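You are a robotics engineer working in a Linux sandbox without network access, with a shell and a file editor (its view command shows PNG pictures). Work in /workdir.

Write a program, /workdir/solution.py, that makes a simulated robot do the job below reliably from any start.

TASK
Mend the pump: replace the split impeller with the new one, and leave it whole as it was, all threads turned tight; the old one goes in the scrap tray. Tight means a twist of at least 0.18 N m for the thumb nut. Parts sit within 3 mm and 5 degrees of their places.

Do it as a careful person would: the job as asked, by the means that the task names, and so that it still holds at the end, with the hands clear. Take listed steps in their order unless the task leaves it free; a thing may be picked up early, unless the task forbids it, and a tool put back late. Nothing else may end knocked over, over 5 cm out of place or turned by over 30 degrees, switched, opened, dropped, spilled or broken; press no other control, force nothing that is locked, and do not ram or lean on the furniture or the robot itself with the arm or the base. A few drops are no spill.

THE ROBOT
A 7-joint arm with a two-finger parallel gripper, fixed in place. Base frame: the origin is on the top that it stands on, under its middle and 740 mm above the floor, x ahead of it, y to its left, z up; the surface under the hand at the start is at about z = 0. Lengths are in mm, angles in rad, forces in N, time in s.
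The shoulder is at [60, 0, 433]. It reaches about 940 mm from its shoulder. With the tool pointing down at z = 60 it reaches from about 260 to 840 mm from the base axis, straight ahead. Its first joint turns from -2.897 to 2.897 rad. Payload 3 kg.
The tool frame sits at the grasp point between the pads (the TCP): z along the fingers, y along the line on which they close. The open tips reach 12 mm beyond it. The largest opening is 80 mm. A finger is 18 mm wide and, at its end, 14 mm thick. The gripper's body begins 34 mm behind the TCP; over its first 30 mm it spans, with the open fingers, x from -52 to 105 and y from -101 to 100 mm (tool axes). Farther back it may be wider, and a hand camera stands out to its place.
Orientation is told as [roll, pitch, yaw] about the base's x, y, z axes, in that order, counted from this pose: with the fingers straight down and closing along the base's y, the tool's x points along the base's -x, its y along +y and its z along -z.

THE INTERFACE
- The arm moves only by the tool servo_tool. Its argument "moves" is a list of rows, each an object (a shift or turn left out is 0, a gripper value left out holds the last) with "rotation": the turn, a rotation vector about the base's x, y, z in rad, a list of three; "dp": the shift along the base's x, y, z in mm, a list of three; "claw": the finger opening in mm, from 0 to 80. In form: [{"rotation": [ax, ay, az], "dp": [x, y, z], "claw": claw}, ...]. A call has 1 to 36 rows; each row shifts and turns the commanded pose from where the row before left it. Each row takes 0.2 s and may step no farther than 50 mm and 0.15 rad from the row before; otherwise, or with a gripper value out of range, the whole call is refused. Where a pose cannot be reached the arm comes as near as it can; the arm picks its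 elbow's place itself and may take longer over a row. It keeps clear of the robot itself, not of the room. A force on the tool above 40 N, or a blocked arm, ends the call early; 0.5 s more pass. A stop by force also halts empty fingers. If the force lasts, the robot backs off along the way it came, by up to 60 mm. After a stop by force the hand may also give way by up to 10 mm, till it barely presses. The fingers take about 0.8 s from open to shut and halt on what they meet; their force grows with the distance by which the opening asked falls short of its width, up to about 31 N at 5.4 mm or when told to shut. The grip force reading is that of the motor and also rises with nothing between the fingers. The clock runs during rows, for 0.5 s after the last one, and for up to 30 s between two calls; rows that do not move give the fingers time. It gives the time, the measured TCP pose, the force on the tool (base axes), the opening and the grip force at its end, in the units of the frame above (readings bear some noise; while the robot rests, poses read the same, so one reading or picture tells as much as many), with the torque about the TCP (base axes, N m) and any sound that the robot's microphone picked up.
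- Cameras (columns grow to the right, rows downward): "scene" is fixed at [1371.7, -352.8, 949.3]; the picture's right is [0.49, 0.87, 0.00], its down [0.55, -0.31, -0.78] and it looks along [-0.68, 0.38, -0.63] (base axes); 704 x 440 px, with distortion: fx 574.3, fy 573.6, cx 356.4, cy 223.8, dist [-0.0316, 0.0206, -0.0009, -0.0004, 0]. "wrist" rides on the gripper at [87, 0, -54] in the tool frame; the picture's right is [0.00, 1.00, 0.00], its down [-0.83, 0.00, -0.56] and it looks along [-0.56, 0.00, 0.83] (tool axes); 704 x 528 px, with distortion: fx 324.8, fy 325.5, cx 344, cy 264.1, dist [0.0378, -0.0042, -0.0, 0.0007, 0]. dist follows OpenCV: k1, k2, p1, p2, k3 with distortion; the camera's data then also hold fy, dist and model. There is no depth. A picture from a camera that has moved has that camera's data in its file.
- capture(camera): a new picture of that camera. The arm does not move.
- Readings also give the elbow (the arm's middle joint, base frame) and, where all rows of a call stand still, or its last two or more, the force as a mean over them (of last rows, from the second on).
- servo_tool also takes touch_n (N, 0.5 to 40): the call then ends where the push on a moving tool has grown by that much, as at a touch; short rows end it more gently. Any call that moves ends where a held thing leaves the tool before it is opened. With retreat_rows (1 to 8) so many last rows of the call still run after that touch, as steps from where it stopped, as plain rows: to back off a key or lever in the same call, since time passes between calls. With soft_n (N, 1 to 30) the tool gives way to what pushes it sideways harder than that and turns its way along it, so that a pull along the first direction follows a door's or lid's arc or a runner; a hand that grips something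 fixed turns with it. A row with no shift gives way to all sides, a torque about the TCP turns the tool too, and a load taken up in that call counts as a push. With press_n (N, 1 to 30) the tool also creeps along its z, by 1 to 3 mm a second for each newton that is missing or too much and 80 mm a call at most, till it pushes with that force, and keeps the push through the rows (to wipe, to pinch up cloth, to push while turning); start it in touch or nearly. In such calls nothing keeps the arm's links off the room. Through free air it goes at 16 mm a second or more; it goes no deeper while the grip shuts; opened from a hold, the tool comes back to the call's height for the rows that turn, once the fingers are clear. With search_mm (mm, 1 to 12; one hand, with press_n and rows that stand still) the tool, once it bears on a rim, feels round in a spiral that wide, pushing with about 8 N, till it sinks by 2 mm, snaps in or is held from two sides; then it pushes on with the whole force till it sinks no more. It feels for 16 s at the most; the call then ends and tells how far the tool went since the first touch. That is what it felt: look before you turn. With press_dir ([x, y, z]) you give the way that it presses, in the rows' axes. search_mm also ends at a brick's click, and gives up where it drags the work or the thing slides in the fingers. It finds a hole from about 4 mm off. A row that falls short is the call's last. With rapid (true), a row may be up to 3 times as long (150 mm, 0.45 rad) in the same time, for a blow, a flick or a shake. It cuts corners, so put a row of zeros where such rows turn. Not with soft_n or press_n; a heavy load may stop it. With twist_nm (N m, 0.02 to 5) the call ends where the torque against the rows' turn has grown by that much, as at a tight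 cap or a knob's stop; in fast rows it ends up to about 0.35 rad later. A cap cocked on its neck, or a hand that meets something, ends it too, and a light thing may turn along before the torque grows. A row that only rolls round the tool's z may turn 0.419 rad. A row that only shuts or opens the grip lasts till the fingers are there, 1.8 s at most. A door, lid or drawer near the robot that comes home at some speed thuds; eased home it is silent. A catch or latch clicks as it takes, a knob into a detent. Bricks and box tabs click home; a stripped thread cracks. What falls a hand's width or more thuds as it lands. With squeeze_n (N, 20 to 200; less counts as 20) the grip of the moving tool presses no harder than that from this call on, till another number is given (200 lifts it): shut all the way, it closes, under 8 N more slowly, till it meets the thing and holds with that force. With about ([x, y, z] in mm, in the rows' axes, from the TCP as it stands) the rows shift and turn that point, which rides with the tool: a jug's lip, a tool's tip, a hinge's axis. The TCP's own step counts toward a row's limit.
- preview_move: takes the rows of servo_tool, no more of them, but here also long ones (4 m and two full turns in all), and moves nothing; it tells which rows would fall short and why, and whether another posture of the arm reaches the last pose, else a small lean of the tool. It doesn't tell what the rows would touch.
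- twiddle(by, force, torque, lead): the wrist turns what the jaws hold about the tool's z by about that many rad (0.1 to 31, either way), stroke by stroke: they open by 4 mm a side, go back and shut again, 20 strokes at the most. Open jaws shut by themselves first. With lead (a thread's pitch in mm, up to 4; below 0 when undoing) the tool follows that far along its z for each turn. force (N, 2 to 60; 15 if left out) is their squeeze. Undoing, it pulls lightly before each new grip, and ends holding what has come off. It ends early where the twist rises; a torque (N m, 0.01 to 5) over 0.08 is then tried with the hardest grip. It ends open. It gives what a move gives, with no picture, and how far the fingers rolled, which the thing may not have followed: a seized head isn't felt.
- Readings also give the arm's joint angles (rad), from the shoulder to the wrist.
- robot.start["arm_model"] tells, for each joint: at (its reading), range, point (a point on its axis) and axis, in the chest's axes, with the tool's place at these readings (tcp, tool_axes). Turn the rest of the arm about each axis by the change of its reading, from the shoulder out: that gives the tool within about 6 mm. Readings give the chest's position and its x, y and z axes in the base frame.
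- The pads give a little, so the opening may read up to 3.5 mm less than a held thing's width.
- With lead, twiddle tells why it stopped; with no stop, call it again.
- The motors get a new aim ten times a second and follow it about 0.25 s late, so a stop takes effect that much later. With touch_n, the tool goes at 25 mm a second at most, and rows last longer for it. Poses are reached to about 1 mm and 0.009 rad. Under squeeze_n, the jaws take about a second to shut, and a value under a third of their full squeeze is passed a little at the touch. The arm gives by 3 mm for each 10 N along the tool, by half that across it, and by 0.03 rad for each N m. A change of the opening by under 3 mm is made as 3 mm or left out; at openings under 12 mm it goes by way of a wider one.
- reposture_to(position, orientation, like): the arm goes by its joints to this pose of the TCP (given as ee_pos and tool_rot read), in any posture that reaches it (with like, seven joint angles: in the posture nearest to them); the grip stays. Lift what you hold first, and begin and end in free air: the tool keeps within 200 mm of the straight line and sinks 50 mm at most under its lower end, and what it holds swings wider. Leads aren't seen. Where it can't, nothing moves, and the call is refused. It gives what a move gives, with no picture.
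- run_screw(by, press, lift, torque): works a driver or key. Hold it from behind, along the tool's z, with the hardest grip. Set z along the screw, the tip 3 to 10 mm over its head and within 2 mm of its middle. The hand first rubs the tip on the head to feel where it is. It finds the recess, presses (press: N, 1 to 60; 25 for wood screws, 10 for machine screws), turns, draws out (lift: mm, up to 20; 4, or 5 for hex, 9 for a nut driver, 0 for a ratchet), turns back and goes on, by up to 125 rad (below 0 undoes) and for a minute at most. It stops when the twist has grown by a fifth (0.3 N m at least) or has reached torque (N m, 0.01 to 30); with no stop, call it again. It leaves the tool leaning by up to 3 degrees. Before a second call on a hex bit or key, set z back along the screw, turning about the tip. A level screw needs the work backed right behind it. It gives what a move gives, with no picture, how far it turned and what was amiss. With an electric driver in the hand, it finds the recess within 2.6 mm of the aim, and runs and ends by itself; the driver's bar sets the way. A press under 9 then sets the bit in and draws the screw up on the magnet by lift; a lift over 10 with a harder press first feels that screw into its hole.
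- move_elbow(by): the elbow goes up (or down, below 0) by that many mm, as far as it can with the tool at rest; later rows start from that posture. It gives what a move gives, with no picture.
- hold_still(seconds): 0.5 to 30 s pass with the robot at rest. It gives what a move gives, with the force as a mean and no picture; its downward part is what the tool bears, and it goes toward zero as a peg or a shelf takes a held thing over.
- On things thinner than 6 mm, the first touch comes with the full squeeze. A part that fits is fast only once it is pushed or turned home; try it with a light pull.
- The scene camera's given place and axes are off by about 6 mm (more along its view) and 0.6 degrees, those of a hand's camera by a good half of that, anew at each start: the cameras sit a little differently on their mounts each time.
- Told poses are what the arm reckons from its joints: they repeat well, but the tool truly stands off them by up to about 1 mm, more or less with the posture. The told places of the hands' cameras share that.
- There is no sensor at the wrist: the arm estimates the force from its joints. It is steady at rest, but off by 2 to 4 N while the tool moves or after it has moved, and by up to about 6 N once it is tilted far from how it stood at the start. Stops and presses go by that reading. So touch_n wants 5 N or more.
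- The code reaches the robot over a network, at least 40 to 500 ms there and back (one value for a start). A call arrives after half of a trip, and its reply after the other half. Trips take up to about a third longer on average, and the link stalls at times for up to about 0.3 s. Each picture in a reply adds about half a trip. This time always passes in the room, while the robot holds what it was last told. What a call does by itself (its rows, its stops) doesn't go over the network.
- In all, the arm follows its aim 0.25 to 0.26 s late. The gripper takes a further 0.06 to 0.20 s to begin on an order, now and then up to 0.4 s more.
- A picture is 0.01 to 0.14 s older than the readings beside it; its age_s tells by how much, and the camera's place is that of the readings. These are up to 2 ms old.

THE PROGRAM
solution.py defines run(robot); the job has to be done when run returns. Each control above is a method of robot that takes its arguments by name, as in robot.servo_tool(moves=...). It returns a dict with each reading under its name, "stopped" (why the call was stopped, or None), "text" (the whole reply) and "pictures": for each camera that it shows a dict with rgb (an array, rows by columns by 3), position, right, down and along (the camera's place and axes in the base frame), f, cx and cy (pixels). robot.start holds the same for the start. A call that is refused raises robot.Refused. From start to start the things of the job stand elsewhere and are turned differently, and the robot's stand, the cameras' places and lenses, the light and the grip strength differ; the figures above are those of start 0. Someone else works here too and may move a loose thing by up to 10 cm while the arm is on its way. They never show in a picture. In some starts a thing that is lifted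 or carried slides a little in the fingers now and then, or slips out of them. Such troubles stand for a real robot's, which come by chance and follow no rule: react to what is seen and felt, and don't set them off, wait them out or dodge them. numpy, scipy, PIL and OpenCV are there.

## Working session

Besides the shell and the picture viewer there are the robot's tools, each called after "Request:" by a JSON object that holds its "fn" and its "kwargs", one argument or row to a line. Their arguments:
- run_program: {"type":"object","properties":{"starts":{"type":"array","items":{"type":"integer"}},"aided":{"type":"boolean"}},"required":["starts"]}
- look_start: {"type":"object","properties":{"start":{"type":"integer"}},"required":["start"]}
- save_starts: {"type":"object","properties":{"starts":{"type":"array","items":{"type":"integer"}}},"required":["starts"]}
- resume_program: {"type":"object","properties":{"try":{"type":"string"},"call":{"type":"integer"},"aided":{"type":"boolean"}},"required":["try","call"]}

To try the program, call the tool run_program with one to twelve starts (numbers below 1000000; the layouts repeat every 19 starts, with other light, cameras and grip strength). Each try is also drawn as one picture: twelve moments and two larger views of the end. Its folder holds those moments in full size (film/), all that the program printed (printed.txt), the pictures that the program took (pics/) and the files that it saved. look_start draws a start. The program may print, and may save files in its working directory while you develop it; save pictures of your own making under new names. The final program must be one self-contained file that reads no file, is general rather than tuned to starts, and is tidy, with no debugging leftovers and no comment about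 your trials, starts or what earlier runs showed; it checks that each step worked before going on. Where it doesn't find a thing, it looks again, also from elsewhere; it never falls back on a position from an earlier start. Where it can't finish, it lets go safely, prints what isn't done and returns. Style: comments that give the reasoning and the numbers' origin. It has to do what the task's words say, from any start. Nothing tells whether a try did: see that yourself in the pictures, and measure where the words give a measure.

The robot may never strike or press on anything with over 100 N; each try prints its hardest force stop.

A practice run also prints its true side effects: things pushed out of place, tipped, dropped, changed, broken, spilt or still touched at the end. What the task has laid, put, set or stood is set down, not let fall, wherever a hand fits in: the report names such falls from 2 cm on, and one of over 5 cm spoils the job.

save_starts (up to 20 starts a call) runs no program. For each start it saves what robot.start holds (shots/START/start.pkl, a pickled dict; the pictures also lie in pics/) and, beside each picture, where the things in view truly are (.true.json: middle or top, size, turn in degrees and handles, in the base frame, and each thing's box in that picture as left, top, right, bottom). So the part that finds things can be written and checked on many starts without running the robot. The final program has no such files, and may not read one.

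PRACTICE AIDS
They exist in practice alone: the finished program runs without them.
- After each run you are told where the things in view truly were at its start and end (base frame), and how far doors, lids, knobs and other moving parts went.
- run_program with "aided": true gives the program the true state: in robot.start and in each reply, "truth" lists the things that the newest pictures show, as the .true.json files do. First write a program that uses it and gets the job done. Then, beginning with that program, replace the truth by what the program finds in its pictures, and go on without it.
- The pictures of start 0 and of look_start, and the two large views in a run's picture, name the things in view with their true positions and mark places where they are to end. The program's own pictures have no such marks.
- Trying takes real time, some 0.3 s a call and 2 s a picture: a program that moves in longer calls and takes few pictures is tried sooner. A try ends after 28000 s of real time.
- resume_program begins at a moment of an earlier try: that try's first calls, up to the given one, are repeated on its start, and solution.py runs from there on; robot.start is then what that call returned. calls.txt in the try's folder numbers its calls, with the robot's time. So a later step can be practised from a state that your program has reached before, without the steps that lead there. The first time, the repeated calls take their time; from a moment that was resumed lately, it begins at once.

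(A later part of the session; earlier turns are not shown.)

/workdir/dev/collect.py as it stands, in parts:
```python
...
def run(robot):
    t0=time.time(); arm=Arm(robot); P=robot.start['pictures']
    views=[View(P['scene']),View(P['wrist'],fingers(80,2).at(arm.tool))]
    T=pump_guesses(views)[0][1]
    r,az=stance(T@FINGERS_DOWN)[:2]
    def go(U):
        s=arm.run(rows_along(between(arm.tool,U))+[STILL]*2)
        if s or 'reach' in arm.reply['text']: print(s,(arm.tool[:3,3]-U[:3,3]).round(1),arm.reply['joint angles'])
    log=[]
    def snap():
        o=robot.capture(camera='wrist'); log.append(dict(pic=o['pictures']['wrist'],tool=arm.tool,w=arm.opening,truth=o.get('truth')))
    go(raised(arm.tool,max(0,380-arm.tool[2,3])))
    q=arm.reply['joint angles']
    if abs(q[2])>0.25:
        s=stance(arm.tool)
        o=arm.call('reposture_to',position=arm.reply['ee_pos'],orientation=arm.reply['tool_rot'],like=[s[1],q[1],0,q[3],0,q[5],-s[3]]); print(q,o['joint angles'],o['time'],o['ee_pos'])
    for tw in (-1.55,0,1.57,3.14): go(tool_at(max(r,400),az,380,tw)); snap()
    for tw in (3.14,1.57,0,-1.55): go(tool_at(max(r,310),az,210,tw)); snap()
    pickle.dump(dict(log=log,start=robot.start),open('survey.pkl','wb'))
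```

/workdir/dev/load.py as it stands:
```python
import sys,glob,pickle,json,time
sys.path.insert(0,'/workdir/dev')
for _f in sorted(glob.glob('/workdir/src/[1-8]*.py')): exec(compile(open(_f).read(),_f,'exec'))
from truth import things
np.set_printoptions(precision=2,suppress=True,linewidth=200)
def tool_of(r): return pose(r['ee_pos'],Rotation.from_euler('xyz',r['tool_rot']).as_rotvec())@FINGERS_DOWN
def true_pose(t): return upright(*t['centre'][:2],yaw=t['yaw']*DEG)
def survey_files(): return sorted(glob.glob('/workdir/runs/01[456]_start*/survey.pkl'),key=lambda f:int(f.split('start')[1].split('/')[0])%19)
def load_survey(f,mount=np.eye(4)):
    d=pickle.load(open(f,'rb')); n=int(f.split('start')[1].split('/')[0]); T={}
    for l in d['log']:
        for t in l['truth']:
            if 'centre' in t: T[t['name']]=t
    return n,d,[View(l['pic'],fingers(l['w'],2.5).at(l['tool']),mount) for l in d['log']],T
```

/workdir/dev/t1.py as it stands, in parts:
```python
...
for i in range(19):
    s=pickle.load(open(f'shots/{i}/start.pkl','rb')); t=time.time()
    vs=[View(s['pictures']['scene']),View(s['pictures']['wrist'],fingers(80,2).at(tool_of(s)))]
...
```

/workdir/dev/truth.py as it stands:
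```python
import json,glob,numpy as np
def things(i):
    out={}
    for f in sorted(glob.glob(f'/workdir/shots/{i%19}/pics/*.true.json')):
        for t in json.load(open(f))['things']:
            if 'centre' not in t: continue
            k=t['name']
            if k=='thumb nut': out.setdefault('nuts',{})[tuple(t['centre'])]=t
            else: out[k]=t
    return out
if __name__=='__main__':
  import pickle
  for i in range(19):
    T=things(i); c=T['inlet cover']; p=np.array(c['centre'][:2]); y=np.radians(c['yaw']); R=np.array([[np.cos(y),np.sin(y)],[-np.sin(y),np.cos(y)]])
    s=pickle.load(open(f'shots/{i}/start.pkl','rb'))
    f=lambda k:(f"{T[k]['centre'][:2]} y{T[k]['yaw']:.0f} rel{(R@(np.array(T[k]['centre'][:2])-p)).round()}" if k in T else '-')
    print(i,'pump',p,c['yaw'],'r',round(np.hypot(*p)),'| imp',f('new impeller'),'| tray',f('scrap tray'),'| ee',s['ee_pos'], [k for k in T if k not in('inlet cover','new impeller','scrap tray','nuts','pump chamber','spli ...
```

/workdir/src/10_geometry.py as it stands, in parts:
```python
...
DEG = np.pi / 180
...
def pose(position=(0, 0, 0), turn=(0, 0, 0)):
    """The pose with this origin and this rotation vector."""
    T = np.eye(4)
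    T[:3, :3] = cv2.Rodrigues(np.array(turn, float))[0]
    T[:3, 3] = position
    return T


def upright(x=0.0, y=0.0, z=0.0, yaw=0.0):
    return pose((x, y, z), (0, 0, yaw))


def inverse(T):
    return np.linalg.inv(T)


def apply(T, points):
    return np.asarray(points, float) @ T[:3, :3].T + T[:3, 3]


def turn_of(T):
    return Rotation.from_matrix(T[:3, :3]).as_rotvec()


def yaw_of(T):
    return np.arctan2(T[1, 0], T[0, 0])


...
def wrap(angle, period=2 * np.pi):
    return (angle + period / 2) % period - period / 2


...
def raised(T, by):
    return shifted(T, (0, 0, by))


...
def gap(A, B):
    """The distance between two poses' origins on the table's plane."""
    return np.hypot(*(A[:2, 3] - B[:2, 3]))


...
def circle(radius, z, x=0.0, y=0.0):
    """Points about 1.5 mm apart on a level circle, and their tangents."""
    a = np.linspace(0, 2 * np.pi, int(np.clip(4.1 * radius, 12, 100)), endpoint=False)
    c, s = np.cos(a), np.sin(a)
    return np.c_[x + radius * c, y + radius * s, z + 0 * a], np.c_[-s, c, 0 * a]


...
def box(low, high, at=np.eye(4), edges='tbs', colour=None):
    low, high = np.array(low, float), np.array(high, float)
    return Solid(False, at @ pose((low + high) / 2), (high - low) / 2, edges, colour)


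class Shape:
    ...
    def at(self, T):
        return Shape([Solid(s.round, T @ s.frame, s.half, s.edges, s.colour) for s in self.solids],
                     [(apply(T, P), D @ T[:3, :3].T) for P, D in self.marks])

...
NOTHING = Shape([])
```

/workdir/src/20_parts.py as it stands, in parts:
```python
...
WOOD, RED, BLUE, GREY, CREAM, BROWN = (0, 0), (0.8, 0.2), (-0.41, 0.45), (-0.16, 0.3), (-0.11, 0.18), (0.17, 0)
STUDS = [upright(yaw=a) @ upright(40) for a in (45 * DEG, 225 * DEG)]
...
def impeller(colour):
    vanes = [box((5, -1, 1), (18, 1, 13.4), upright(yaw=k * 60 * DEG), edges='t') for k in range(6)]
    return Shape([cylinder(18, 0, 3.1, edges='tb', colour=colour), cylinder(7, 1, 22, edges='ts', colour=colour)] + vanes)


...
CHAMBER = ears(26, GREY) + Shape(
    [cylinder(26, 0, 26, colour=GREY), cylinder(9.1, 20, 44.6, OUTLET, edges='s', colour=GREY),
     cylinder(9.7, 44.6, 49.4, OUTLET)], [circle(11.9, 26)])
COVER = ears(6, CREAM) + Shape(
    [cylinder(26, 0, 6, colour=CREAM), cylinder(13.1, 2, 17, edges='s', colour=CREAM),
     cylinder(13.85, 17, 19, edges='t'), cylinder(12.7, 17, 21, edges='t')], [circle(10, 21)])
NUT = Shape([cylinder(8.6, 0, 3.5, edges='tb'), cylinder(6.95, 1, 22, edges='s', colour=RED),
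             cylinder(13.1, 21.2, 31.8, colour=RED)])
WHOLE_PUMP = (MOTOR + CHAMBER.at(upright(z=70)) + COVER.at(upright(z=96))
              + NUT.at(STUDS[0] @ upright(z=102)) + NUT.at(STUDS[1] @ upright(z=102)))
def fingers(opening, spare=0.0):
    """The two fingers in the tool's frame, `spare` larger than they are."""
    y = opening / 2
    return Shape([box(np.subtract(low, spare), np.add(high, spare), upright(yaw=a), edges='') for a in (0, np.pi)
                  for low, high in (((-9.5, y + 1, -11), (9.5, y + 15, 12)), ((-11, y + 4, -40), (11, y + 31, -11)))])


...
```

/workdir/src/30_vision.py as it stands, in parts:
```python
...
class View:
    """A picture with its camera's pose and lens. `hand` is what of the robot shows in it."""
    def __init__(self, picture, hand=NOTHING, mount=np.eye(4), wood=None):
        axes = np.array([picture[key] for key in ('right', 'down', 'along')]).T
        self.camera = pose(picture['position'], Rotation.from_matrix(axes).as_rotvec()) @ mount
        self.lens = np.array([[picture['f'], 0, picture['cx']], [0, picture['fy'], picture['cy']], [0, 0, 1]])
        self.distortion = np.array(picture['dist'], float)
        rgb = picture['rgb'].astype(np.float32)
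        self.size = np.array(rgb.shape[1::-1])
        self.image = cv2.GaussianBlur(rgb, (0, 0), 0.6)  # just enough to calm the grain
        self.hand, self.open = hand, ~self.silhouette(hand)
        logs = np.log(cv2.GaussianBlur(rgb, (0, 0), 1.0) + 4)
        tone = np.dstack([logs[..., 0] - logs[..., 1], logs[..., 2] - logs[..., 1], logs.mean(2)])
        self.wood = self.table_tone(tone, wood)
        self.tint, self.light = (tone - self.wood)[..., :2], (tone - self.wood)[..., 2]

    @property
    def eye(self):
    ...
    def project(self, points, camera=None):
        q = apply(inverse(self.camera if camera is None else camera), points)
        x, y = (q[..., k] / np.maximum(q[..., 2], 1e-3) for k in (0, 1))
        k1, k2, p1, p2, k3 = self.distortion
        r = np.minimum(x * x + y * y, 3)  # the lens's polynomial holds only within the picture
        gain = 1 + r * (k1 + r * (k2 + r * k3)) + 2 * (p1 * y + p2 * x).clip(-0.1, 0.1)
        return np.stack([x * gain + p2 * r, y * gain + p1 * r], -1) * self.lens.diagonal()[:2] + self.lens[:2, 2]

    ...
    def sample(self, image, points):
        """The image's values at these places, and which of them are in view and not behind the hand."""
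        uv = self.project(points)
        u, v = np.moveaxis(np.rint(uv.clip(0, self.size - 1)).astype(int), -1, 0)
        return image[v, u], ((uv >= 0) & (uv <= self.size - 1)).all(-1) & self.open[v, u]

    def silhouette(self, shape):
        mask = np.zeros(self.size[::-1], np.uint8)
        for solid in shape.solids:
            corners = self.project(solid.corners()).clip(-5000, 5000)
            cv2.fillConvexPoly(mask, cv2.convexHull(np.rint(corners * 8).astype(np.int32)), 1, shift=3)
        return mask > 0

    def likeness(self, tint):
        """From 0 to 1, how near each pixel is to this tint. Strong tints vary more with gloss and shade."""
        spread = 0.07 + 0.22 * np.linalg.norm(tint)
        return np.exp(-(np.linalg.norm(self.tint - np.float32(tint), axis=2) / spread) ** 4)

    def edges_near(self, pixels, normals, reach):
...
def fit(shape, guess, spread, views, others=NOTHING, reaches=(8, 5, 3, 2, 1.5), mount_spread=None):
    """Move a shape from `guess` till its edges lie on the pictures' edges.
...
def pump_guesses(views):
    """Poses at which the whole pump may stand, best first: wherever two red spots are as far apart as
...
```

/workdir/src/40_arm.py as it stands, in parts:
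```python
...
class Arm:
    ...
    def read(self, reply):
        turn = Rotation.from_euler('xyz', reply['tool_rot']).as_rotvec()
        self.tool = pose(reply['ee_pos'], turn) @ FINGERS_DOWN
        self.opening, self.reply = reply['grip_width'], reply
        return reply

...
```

```bash
cd /workdir; cat > dev/t2.py <<'EOF'
exec(open('/workdir/dev/load.py').read())
out={}
for f in survey_files():
    n,d,vs,TT=load_survey(f); t=time.time(); P=true_pose(TT['inlet cover'])
    G=pump_guesses(vs[:4]); t1=time.time()-t
    T0=G[0][1]; e0=(gap(T0,P),wrap(yaw_of(T0)-yaw_of(P),np.pi)/DEG)
    T,s,m=fit(WHOLE_PUMP,T0,(8,8,.5,.002,.002,.1),vs[:4],reaches=(10,10,8,8,6,6,4,4,3,2),mount_spread=(2,2,4,.005,.005,.005))
    for v in vs: v.camera=v.camera@m
    res=[fit(WHOLE_PUMP,T@upright(yaw=a),(3,3,.7,.002,.002,.03),vs,reaches=(6,6,4,3,2,1.5),mount_spread=(2,2,4,.005,.005,.005)) for a in(0,np.pi)]
    res.sort(key=lambda r:-r[1]); T,s2,m2=res[0]; m=m@m2
    print(n,np.array(e0),round(s,2),round(res[0][1],2),round(res[1][1],2),(T[:3,3]-P[:3,3]),turn_of(T@inverse(P))/DEG,m[:3,3],turn_of(m)*1000,round(t1,1),round(time.time()-t,1))
    out[n]=(T,m)
pickle.dump(out,open('dev/cal.pkl','wb'))
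EOF
python3 dev/t2.py
```

```text
19 [ 3.79 -0.26] 0.87 0.84 0.77 [ 0.63 -1.21  0.12] [-0.06 -0.03  0.19] [ 0.81 -0.61 -4.27] [0.07 5.71 0.67] 2.0 4.1
1 [ 4.3  -0.79] 0.86 0.82 0.75 [ 0.52  0.05 -0.38] [-0.02  0.06 -0.8 ] [-2.49  2.5   1.69] [-2.36 -4.09  4.77] 1.6 3.7
21 [ 1.07 -0.11] 0.87 0.87 0.8 [-0.12 -0.43 -0.04] [-0.02  0.04 -0.03] [ 1.06  0.49 -0.55] [ 0.16 -0.59  0.17] 2.0 4.0
22 [ 3.83 -0.19] 0.85 0.83 0.75 [-1.5   0.37 -0.07] [-0.09  0.04 -0.12] [ 2.31 -0.28  0.08] [-3.55  2.87  1.82] 2.3 4.3
23 [ 2.32 -0.33] 0.87 0.85 0.77 [-1.05  0.67  0.09] [ 0.04  0.09 -0.07] [0.3  1.97 1.65] [-3.75 -6.68 -4.91] 2.7 4.7
24 [ 5.02 -0.6 ] 0.84 0.8 0.73 [-0.2  -0.35 -0.03] [-0.11  0.01 -0.22] [ 0.67 -1.33 -1.54] [4.65 3.69 0.11] 2.0 4.1
25 [ 2.45 -1.01] 0.88 0.88 0.8 [ 0.57 -1.4  -0.13] [ 0.04 -0.01 -0.54] [ 1.79  1.63 -4.85] [ 5.91  0.84 -4.59] 2.4 4.5
26 [ 0.36 -0.17] 0.83 0.8 0.73 [0.21 0.34 0.06] [ 0.02 -0.    0.04] [-1.26 -1.43 -2.32] [-10.95   1.31   1.49] 2.7 4.8
27 [2.29 0.14] 0.8 0.74 0.68 [-0.83 -0.36  0.09] [-0.16  0.   -0.36] [-0.29 -1.06  3.42] [-1.63 -4.78  2.49] 2.8 4.9
28 [ 3.81 -0.7 ] 0.86 0.84 0.76 [ 0.1   0.3  -0.05] [-0.04  0.05 -0.8 ] [-3.34  0.37 -5.7 ] [-1.72  0.63  3.  ] 3.6 5.7
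29 [ 4.03 -0.29] 0.86 0.81 0.73 [-0.16  0.06  0.13] [-0.01 -0.   -0.15] [1.75 0.24 7.18] [-6.48  3.97 -2.72] 3.4 5.4
30 [3.17 0.37] 0.86 0.86 0.79 [-0.55  0.2  -0.23] [0.1  0.07 0.08] [1.61 2.42 1.52] [1.08 3.54 0.56] 3.4 5.5
31 [ 0.83 -0.56] 0.87 0.86 0.79 [ 0.72 -0.52 -0.13] [-0.02 -0.05 -0.22] [ 0.54  2.25 -1.86] [0.01 1.56 1.95] 2.3 4.3
32 [ 4.79 -0.04] 0.88 0.88 0.8 [ 0.25  0.28 -0.15] [-0.01  0.03  0.14] [ 0.93 -1.23  0.  ] [1.69 5.55 3.1 ] 3.0 5.0
33 [7.16 0.21] 0.85 0.77 0.71 [ 0.32  0.18 -0.26] [-0.06 -0.04 -0.07] [ -1.35  -1.57 -10.49] [-0.12 -1.86  0.72] 1.9 4.0
15 [4.63 0.34] 0.82 0.81 0.75 [-0.17  0.78  0.17] [0.05 0.04 0.21] [-2.44 -2.42  4.3 ] [0.7  7.65 0.37] 1.9 4.0
35 [1.2  0.04] 0.87 0.86 0.79 [-0.22 -0.21  0.28] [0.03 0.04 0.02] [-0.69  0.26  4.89] [ 0.27  1.11 -2.99] 3.4 5.5
36 [ 2.04 -0.02] 0.85 0.84 0.76 [-0.19  0.92  0.1 ] [ 0.    0.1  -0.16] [0.6  2.19 6.62] [0.14 3.46 1.68] 2.3 4.3
37 [3.54 0.04] 0.87 0.86 0.79 [ 0.01 -0.08 -0.26] [ 0.02 -0.03 -0.11] [-1.23 -0.56 -2.89] [ 0.37 -3.27  0.24] 2.0 4.2
```

```bash
cd /workdir; python3 - <<'EOF'
s=open('src/30_vision.py').read()
s=s.replace('''        spread = 0.07 + 0.22 * np.linalg.norm(tint)
        return np.exp(-(np.linalg.norm(self.tint - np.float32(tint), axis=2) / spread) ** 4)
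''','''        if tint not in self.likenesses:
            off = np.linalg.norm(self.tint - np.float32(tint), axis=2) / (0.09 + 0.2 * np.linalg.norm(tint))
            self.likenesses[tint] = np.exp(-np.square(off * off))
        return self.likenesses[tint]
''')
s=s.replace('''(tone - self.wood)[..., 2]
''','''(tone - self.wood)[..., 2]
        self.likenesses = {}
''')
open('src/30_vision.py','w').write(s)
EOF
cat > dev/t3.py <<'EOF'
exec(open('/workdir/dev/load.py').read())
cal=pickle.load(open('dev/cal.pkl','rb')); ims=[]
g=np.arange(-900,901,5.); X,Y=np.meshgrid(g,g)
for f in survey_files():
    n=int(f.split('start')[1].split('/')[0])
    if n not in (1,22,33,15,36,29): continue
    n,d,vs,TT=load_survey(f,cal[n][1]); t=time.time()
    H=np.zeros(X.shape); alive=np.ones(X.shape,bool); 
    for z in np.arange(0,301,10.):
        P=np.c_[X[alive],Y[alive],np.full(alive.sum(),z)]; free=np.zeros(len(P),bool); sn=np.zeros(len(P),bool)
        for v in vs:
            a,seen=v.sample(v.likeness(WOOD),P); free|=seen&(a>.5); sn|=seen
        if z==0: unseen=~sn.reshape(X.shape)
        alive[alive]=~free; H[alive]=z+10
    print(n,time.time()-t)
    im=cv2.applyColorMap((H*255/310).astype(np.uint8),cv2.COLORMAP_JET); im[H==0]=(200,220,230); im[unseen]=0
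    px=lambda p:(int((p[0]+900)/5),int((p[1]+900)/5))
    cv2.circle(im,px((0,0)),3,(255,255,255),-1)
    for x in(100,200,300): cv2.circle(im,px((0,0)),x//5,(255,255,255),1)
    ims.append(cv2.resize(im[::-1][:300,80:],None,fx=2.2,fy=2.2,interpolation=cv2.INTER_NEAREST))
cv2.imwrite('dev/m.png',np.vstack([np.hstack(ims[:3]),np.hstack(ims[3:])]))
EOF
python3 dev/t3.py
```

```text
1 1.3871967792510986
22 1.3375155925750732
29 1.3666553497314453
33 1.4093797206878662
15 1.3603966236114502
36 1.4296586513519287
```

View /workdir/dev/m.png

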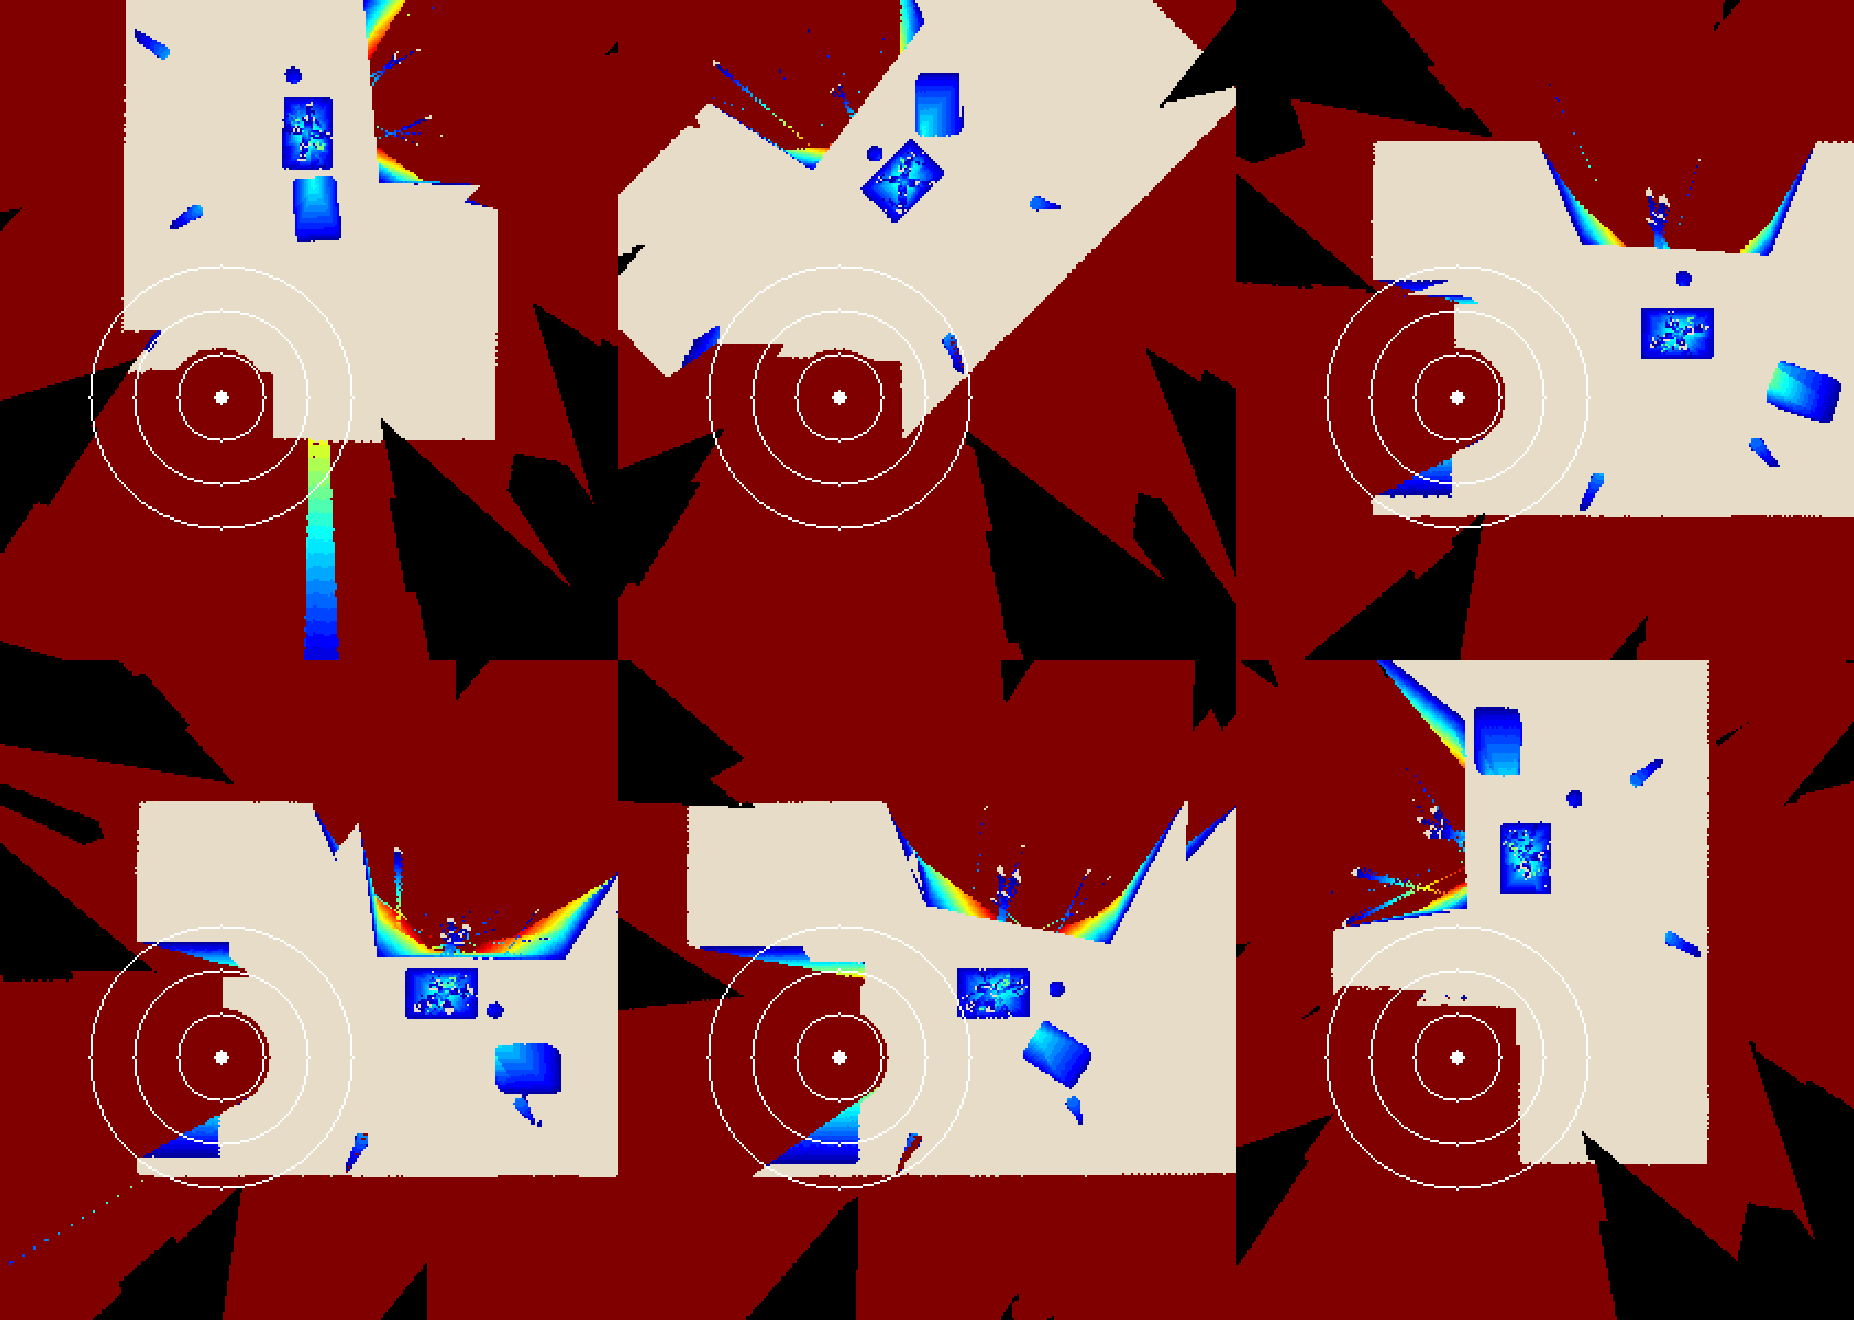

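```bash
cd /workdir; cat > dev/t4.py <<'EOF'
exec(open('/workdir/dev/load.py').read())
cal=pickle.load(open('dev/cal.pkl','rb')); ims=[]
def ortho(v,T,xs,ys):
    X,Y=np.meshgrid(xs,ys[::-1]); P=apply(T,np.stack([X,Y,0*X],-1)); uv=v.project(P).astype(np.float32)
    im=cv2.remap(v.image,uv,None,cv2.INTER_LINEAR)[:,:,::-1].astype(np.uint8).copy(); return im
def grid(im,xs,ys,st):
    for x in np.arange(-1000,1000,st):
        if xs[0]<x<xs[-1]: u=int((x-xs[0])/(xs[1]-xs[0])); im[::4,u]=(0,255,255); cv2.putText(im,str(x),(u,12),0,.35,(0,0,255),1)
        if ys[0]<x<ys[-1]: u=int((ys[-1]-x)/(ys[1]-ys[0])); im[u,::4]=(0,255,255); cv2.putText(im,str(x),(0,u),0,.35,(0,0,255),1)
    return im
g=np.arange(-250,250,1.05)
for i in (3,9,13,17):
    s=pickle.load(open(f'shots/{i}/start.pkl','rb')); ims.append(grid(ortho(View(s['pictures']['scene']),upright(z=100),g,g),g,g,50))
F={int(f.split('start')[1].split('/')[0]):f for f in survey_files()}
for n,k in((33,2),(22,2)):
    n,d,vs,TT=load_survey(F[n],cal[n][1]); t=TT['pump leaflet']; print(t)
    T=true_pose(t)@pose((0,-96.5,0),(63*DEG,0,0)); xs=np.arange(-250,250,1.05); ys=xs+150
    ims.append(grid(ortho(vs[k],T,xs,ys),xs,ys,50))
for z in (30,4):
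    n,d,vs,TT=load_survey(F[22],cal[22][1]); xs=g/3; ims.append(grid(ortho(vs[5],raised(true_pose(TT['scrap tray']),z),xs,xs),xs,xs,20))
cv2.imwrite('dev/m.png',np.vstack([np.hstack(ims[:4]),np.hstack(ims[4:])]))
EOF
python3 dev/t4.py
```

```text
{'name': 'pump leaflet', 'centre': [566.0, 320.0, 133.0], 'size': [420.0, 193.0, 265.0], 'yaw': -1.0, 'tilt': 0, 'foot_top_z': [0.0, 265.0]}
{'name': 'pump leaflet', 'centre': [-9.0, 741.0, 133.0], 'size': [420.0, 193.0, 265.0], 'yaw': 53.0, 'tilt': 0, 'foot_top_z': [0.0, 265.0]}
```

View /workdir/dev/m.png

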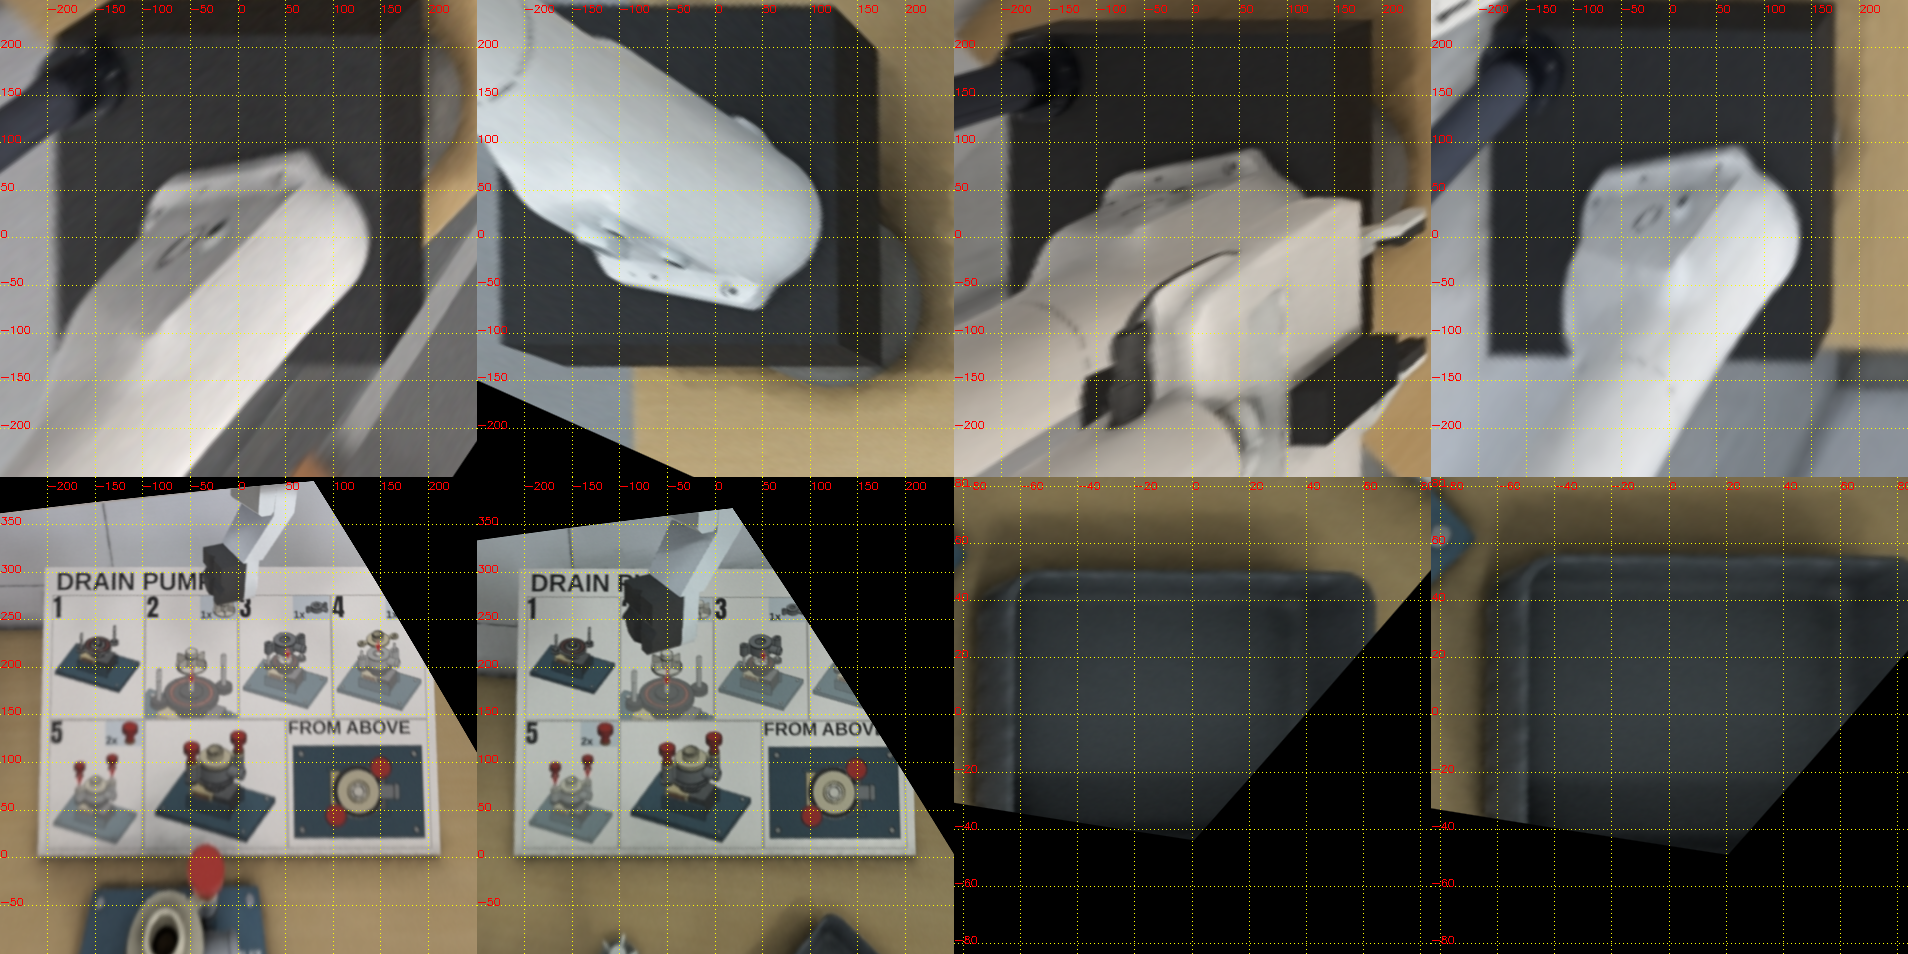

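```bash
cd /workdir; cat > dev/t5.py <<'EOF'
exec(open('/workdir/dev/load.py').read())
cal=pickle.load(open('dev/cal.pkl','rb'))
def stat(name,sh,vs,others=NOTHING):
    A=[]
    for v in vs:
        m=cv2.erode((v.silhouette(sh)&~v.silhouette(others)&v.open).astype(np.uint8),np.ones((3,3)))>0
        A.append(np.c_[v.tint[m],v.light[m]])
    A=np.vstack(A); print(name,len(A),*np.percentile(A,[10,50,90],axis=0).T)
def old(f,w):
    d=pickle.load(open('runs/'+f+'.pkl','rb')); return View(d['pic'],fingers(w,2.5).at(tool_of(d)),pose((1.05,.19,-5.9),(-.0037,-.0019,-.0015)))
P=upright(550,145)
stat('cover',COVER.at(upright(480,19)),[old('006_start0/my_c4',50)])
stat('chamber',CHAMBER.at(upright(600,-10)),[old('007_start0/my_c4',70)])
stat('old',impeller(BROWN).at(P@upright(z=73)),[old('007_start0/my_k0',70),old('007_start0/my_k1',70)])
stat('new',impeller(BROWN).at(upright(421,57,0,112*DEG)),[old('008_start0/my_i0',35)])
for f in survey_files()[::4]:
    n=int(f.split('start')[1].split('/')[0]); n,d,vs,TT=load_survey(f,cal[n][1]); P=cal[n][0]; print(n)
    stat(' cover',Shape(COVER.solids[4:6]).at(raised(P,96)),vs[4:],NUT.at(P@STUDS[0]@upright(z=102))+NUT.at(P@STUDS[1]@upright(z=102)))
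    stat(' new',impeller(BROWN).at(true_pose(TT['new impeller'])),vs,WHOLE_PUMP.at(P))
    stat(' tray',Shape([box((-60,-45,0),(60,45,30))]).at(true_pose(TT['scrap tray'])),vs,WHOLE_PUMP.at(P))
    stat(' leaf',Shape([box((-205,0,-1),(205,290,0))]).at(true_pose(TT['pump leaflet'])@pose((0,-96.5,0),(62*DEG,0,0))),vs,WHOLE_PUMP.at(P))
ims=[]
for f,w in(('007_start0/my_k5',13),('008_start0/my_i1',35),('008_start0/my_t0',30)):
    v=old(f,w); ims.append(np.vstack([v.image[:,:,::-1],np.dstack([v.likeness(CREAM),v.likeness(WOOD),v.likeness(BROWN)])*255]))
cv2.imwrite('dev/m.png',cv2.resize(np.hstack(ims),None,fx=.75,fy=.75))
EOF
python3 dev/t5.py
```

```text
cover 9272 [-0.13 -0.12 -0.09] [0.11 0.17 0.18] [-0.66  0.08  0.23]
chamber 14797 [-0.21 -0.2  -0.07] [0.18 0.34 0.35] [-1.1  -0.2  -0.09]
old 7447 [-0.    0.07  0.11] [-0.07 -0.01  0.07] [-1.62 -0.95 -0.49]
new 4726 [-0.16 -0.14 -0.11] [0.22 0.26 0.28] [-0.54 -0.14  0.37]
19
 cover 21573 [-0.13 -0.12 -0.09] [0.13 0.17 0.19] [-0.91 -0.12  0.19]
 new 5256 [-0.16 -0.14 -0.1 ] [0.21 0.27 0.29] [-0.64 -0.15  0.39]
 tray 78468 [-0.2  -0.19 -0.17] [0.34 0.36 0.38] [-1.27 -0.82 -0.62]
 leaf 247914 [-0.33 -0.13 -0.11] [0.25 0.28 0.39] [-0.68  0.19  0.34]
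23
 cover 22795 [-0.13 -0.11 -0.08] [0.12 0.17 0.19] [-0.97 -0.12  0.17]
 new 6681 [-0.15 -0.14 -0.11] [0.22 0.27 0.28] [-0.58 -0.08  0.33]
 tray 63468 [-0.19 -0.18 -0.14] [0.3  0.34 0.35] [-1.45 -0.72 -0.46]
 leaf 528293 [-0.34 -0.13 -0.12] [0.27 0.29 0.4 ] [-0.71  0.23  0.39]
27
 cover 23167 [-0.13 -0.12 -0.09] [0.12 0.17 0.19] [-0.93 -0.1   0.16]
 new 9251 [-0.16 -0.15 -0.12] [0.23 0.26 0.28] [-0.55 -0.21  0.19]
 tray 83670 [-0.22 -0.2  -0.16] [0.32 0.35 0.38] [-1.36 -0.79 -0.61]
 leaf 400393 [-0.37 -0.13 -0.11] [0.26 0.28 0.4 ] [-0.77  0.16  0.38]
31
 cover 22636 [-0.13 -0.12 -0.09] [0.13 0.17 0.19] [-0.91 -0.13  0.16]
 new 10614 [-0.16 -0.15 -0.12] [0.23 0.26 0.27] [-0.75 -0.25  0.18]
 tray 57009 [-0.21 -0.19 -0.14] [0.28 0.34 0.37] [-1.28 -0.73 -0.57]
 leaf 327008 [-0.37 -0.13 -0.11] [0.26 0.28 0.4 ] [-0.75  0.14  0.4 ]
35
 cover 24486 [-0.12 -0.11 -0.08] [0.11 0.17 0.2 ] [-0.92 -0.11  0.18]
 new 7189 [-0.15 -0.14 -0.11] [0.21 0.25 0.28] [-0.68 -0.19  0.27]
 tray 58708 [-0.2  -0.19 -0.13] [0.28 0.33 0.36] [-1.31 -0.72 -0.55]
 leaf 291727 [-0.31 -0.13 -0.1 ] [0.24 0.28 0.37] [-0.68  0.19  0.33][ WARN:0@1.663] global loadsave.cpp:1063 imwrite_ Unsupported depth image for selected encoder is fallbacked to CV_8U.
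```

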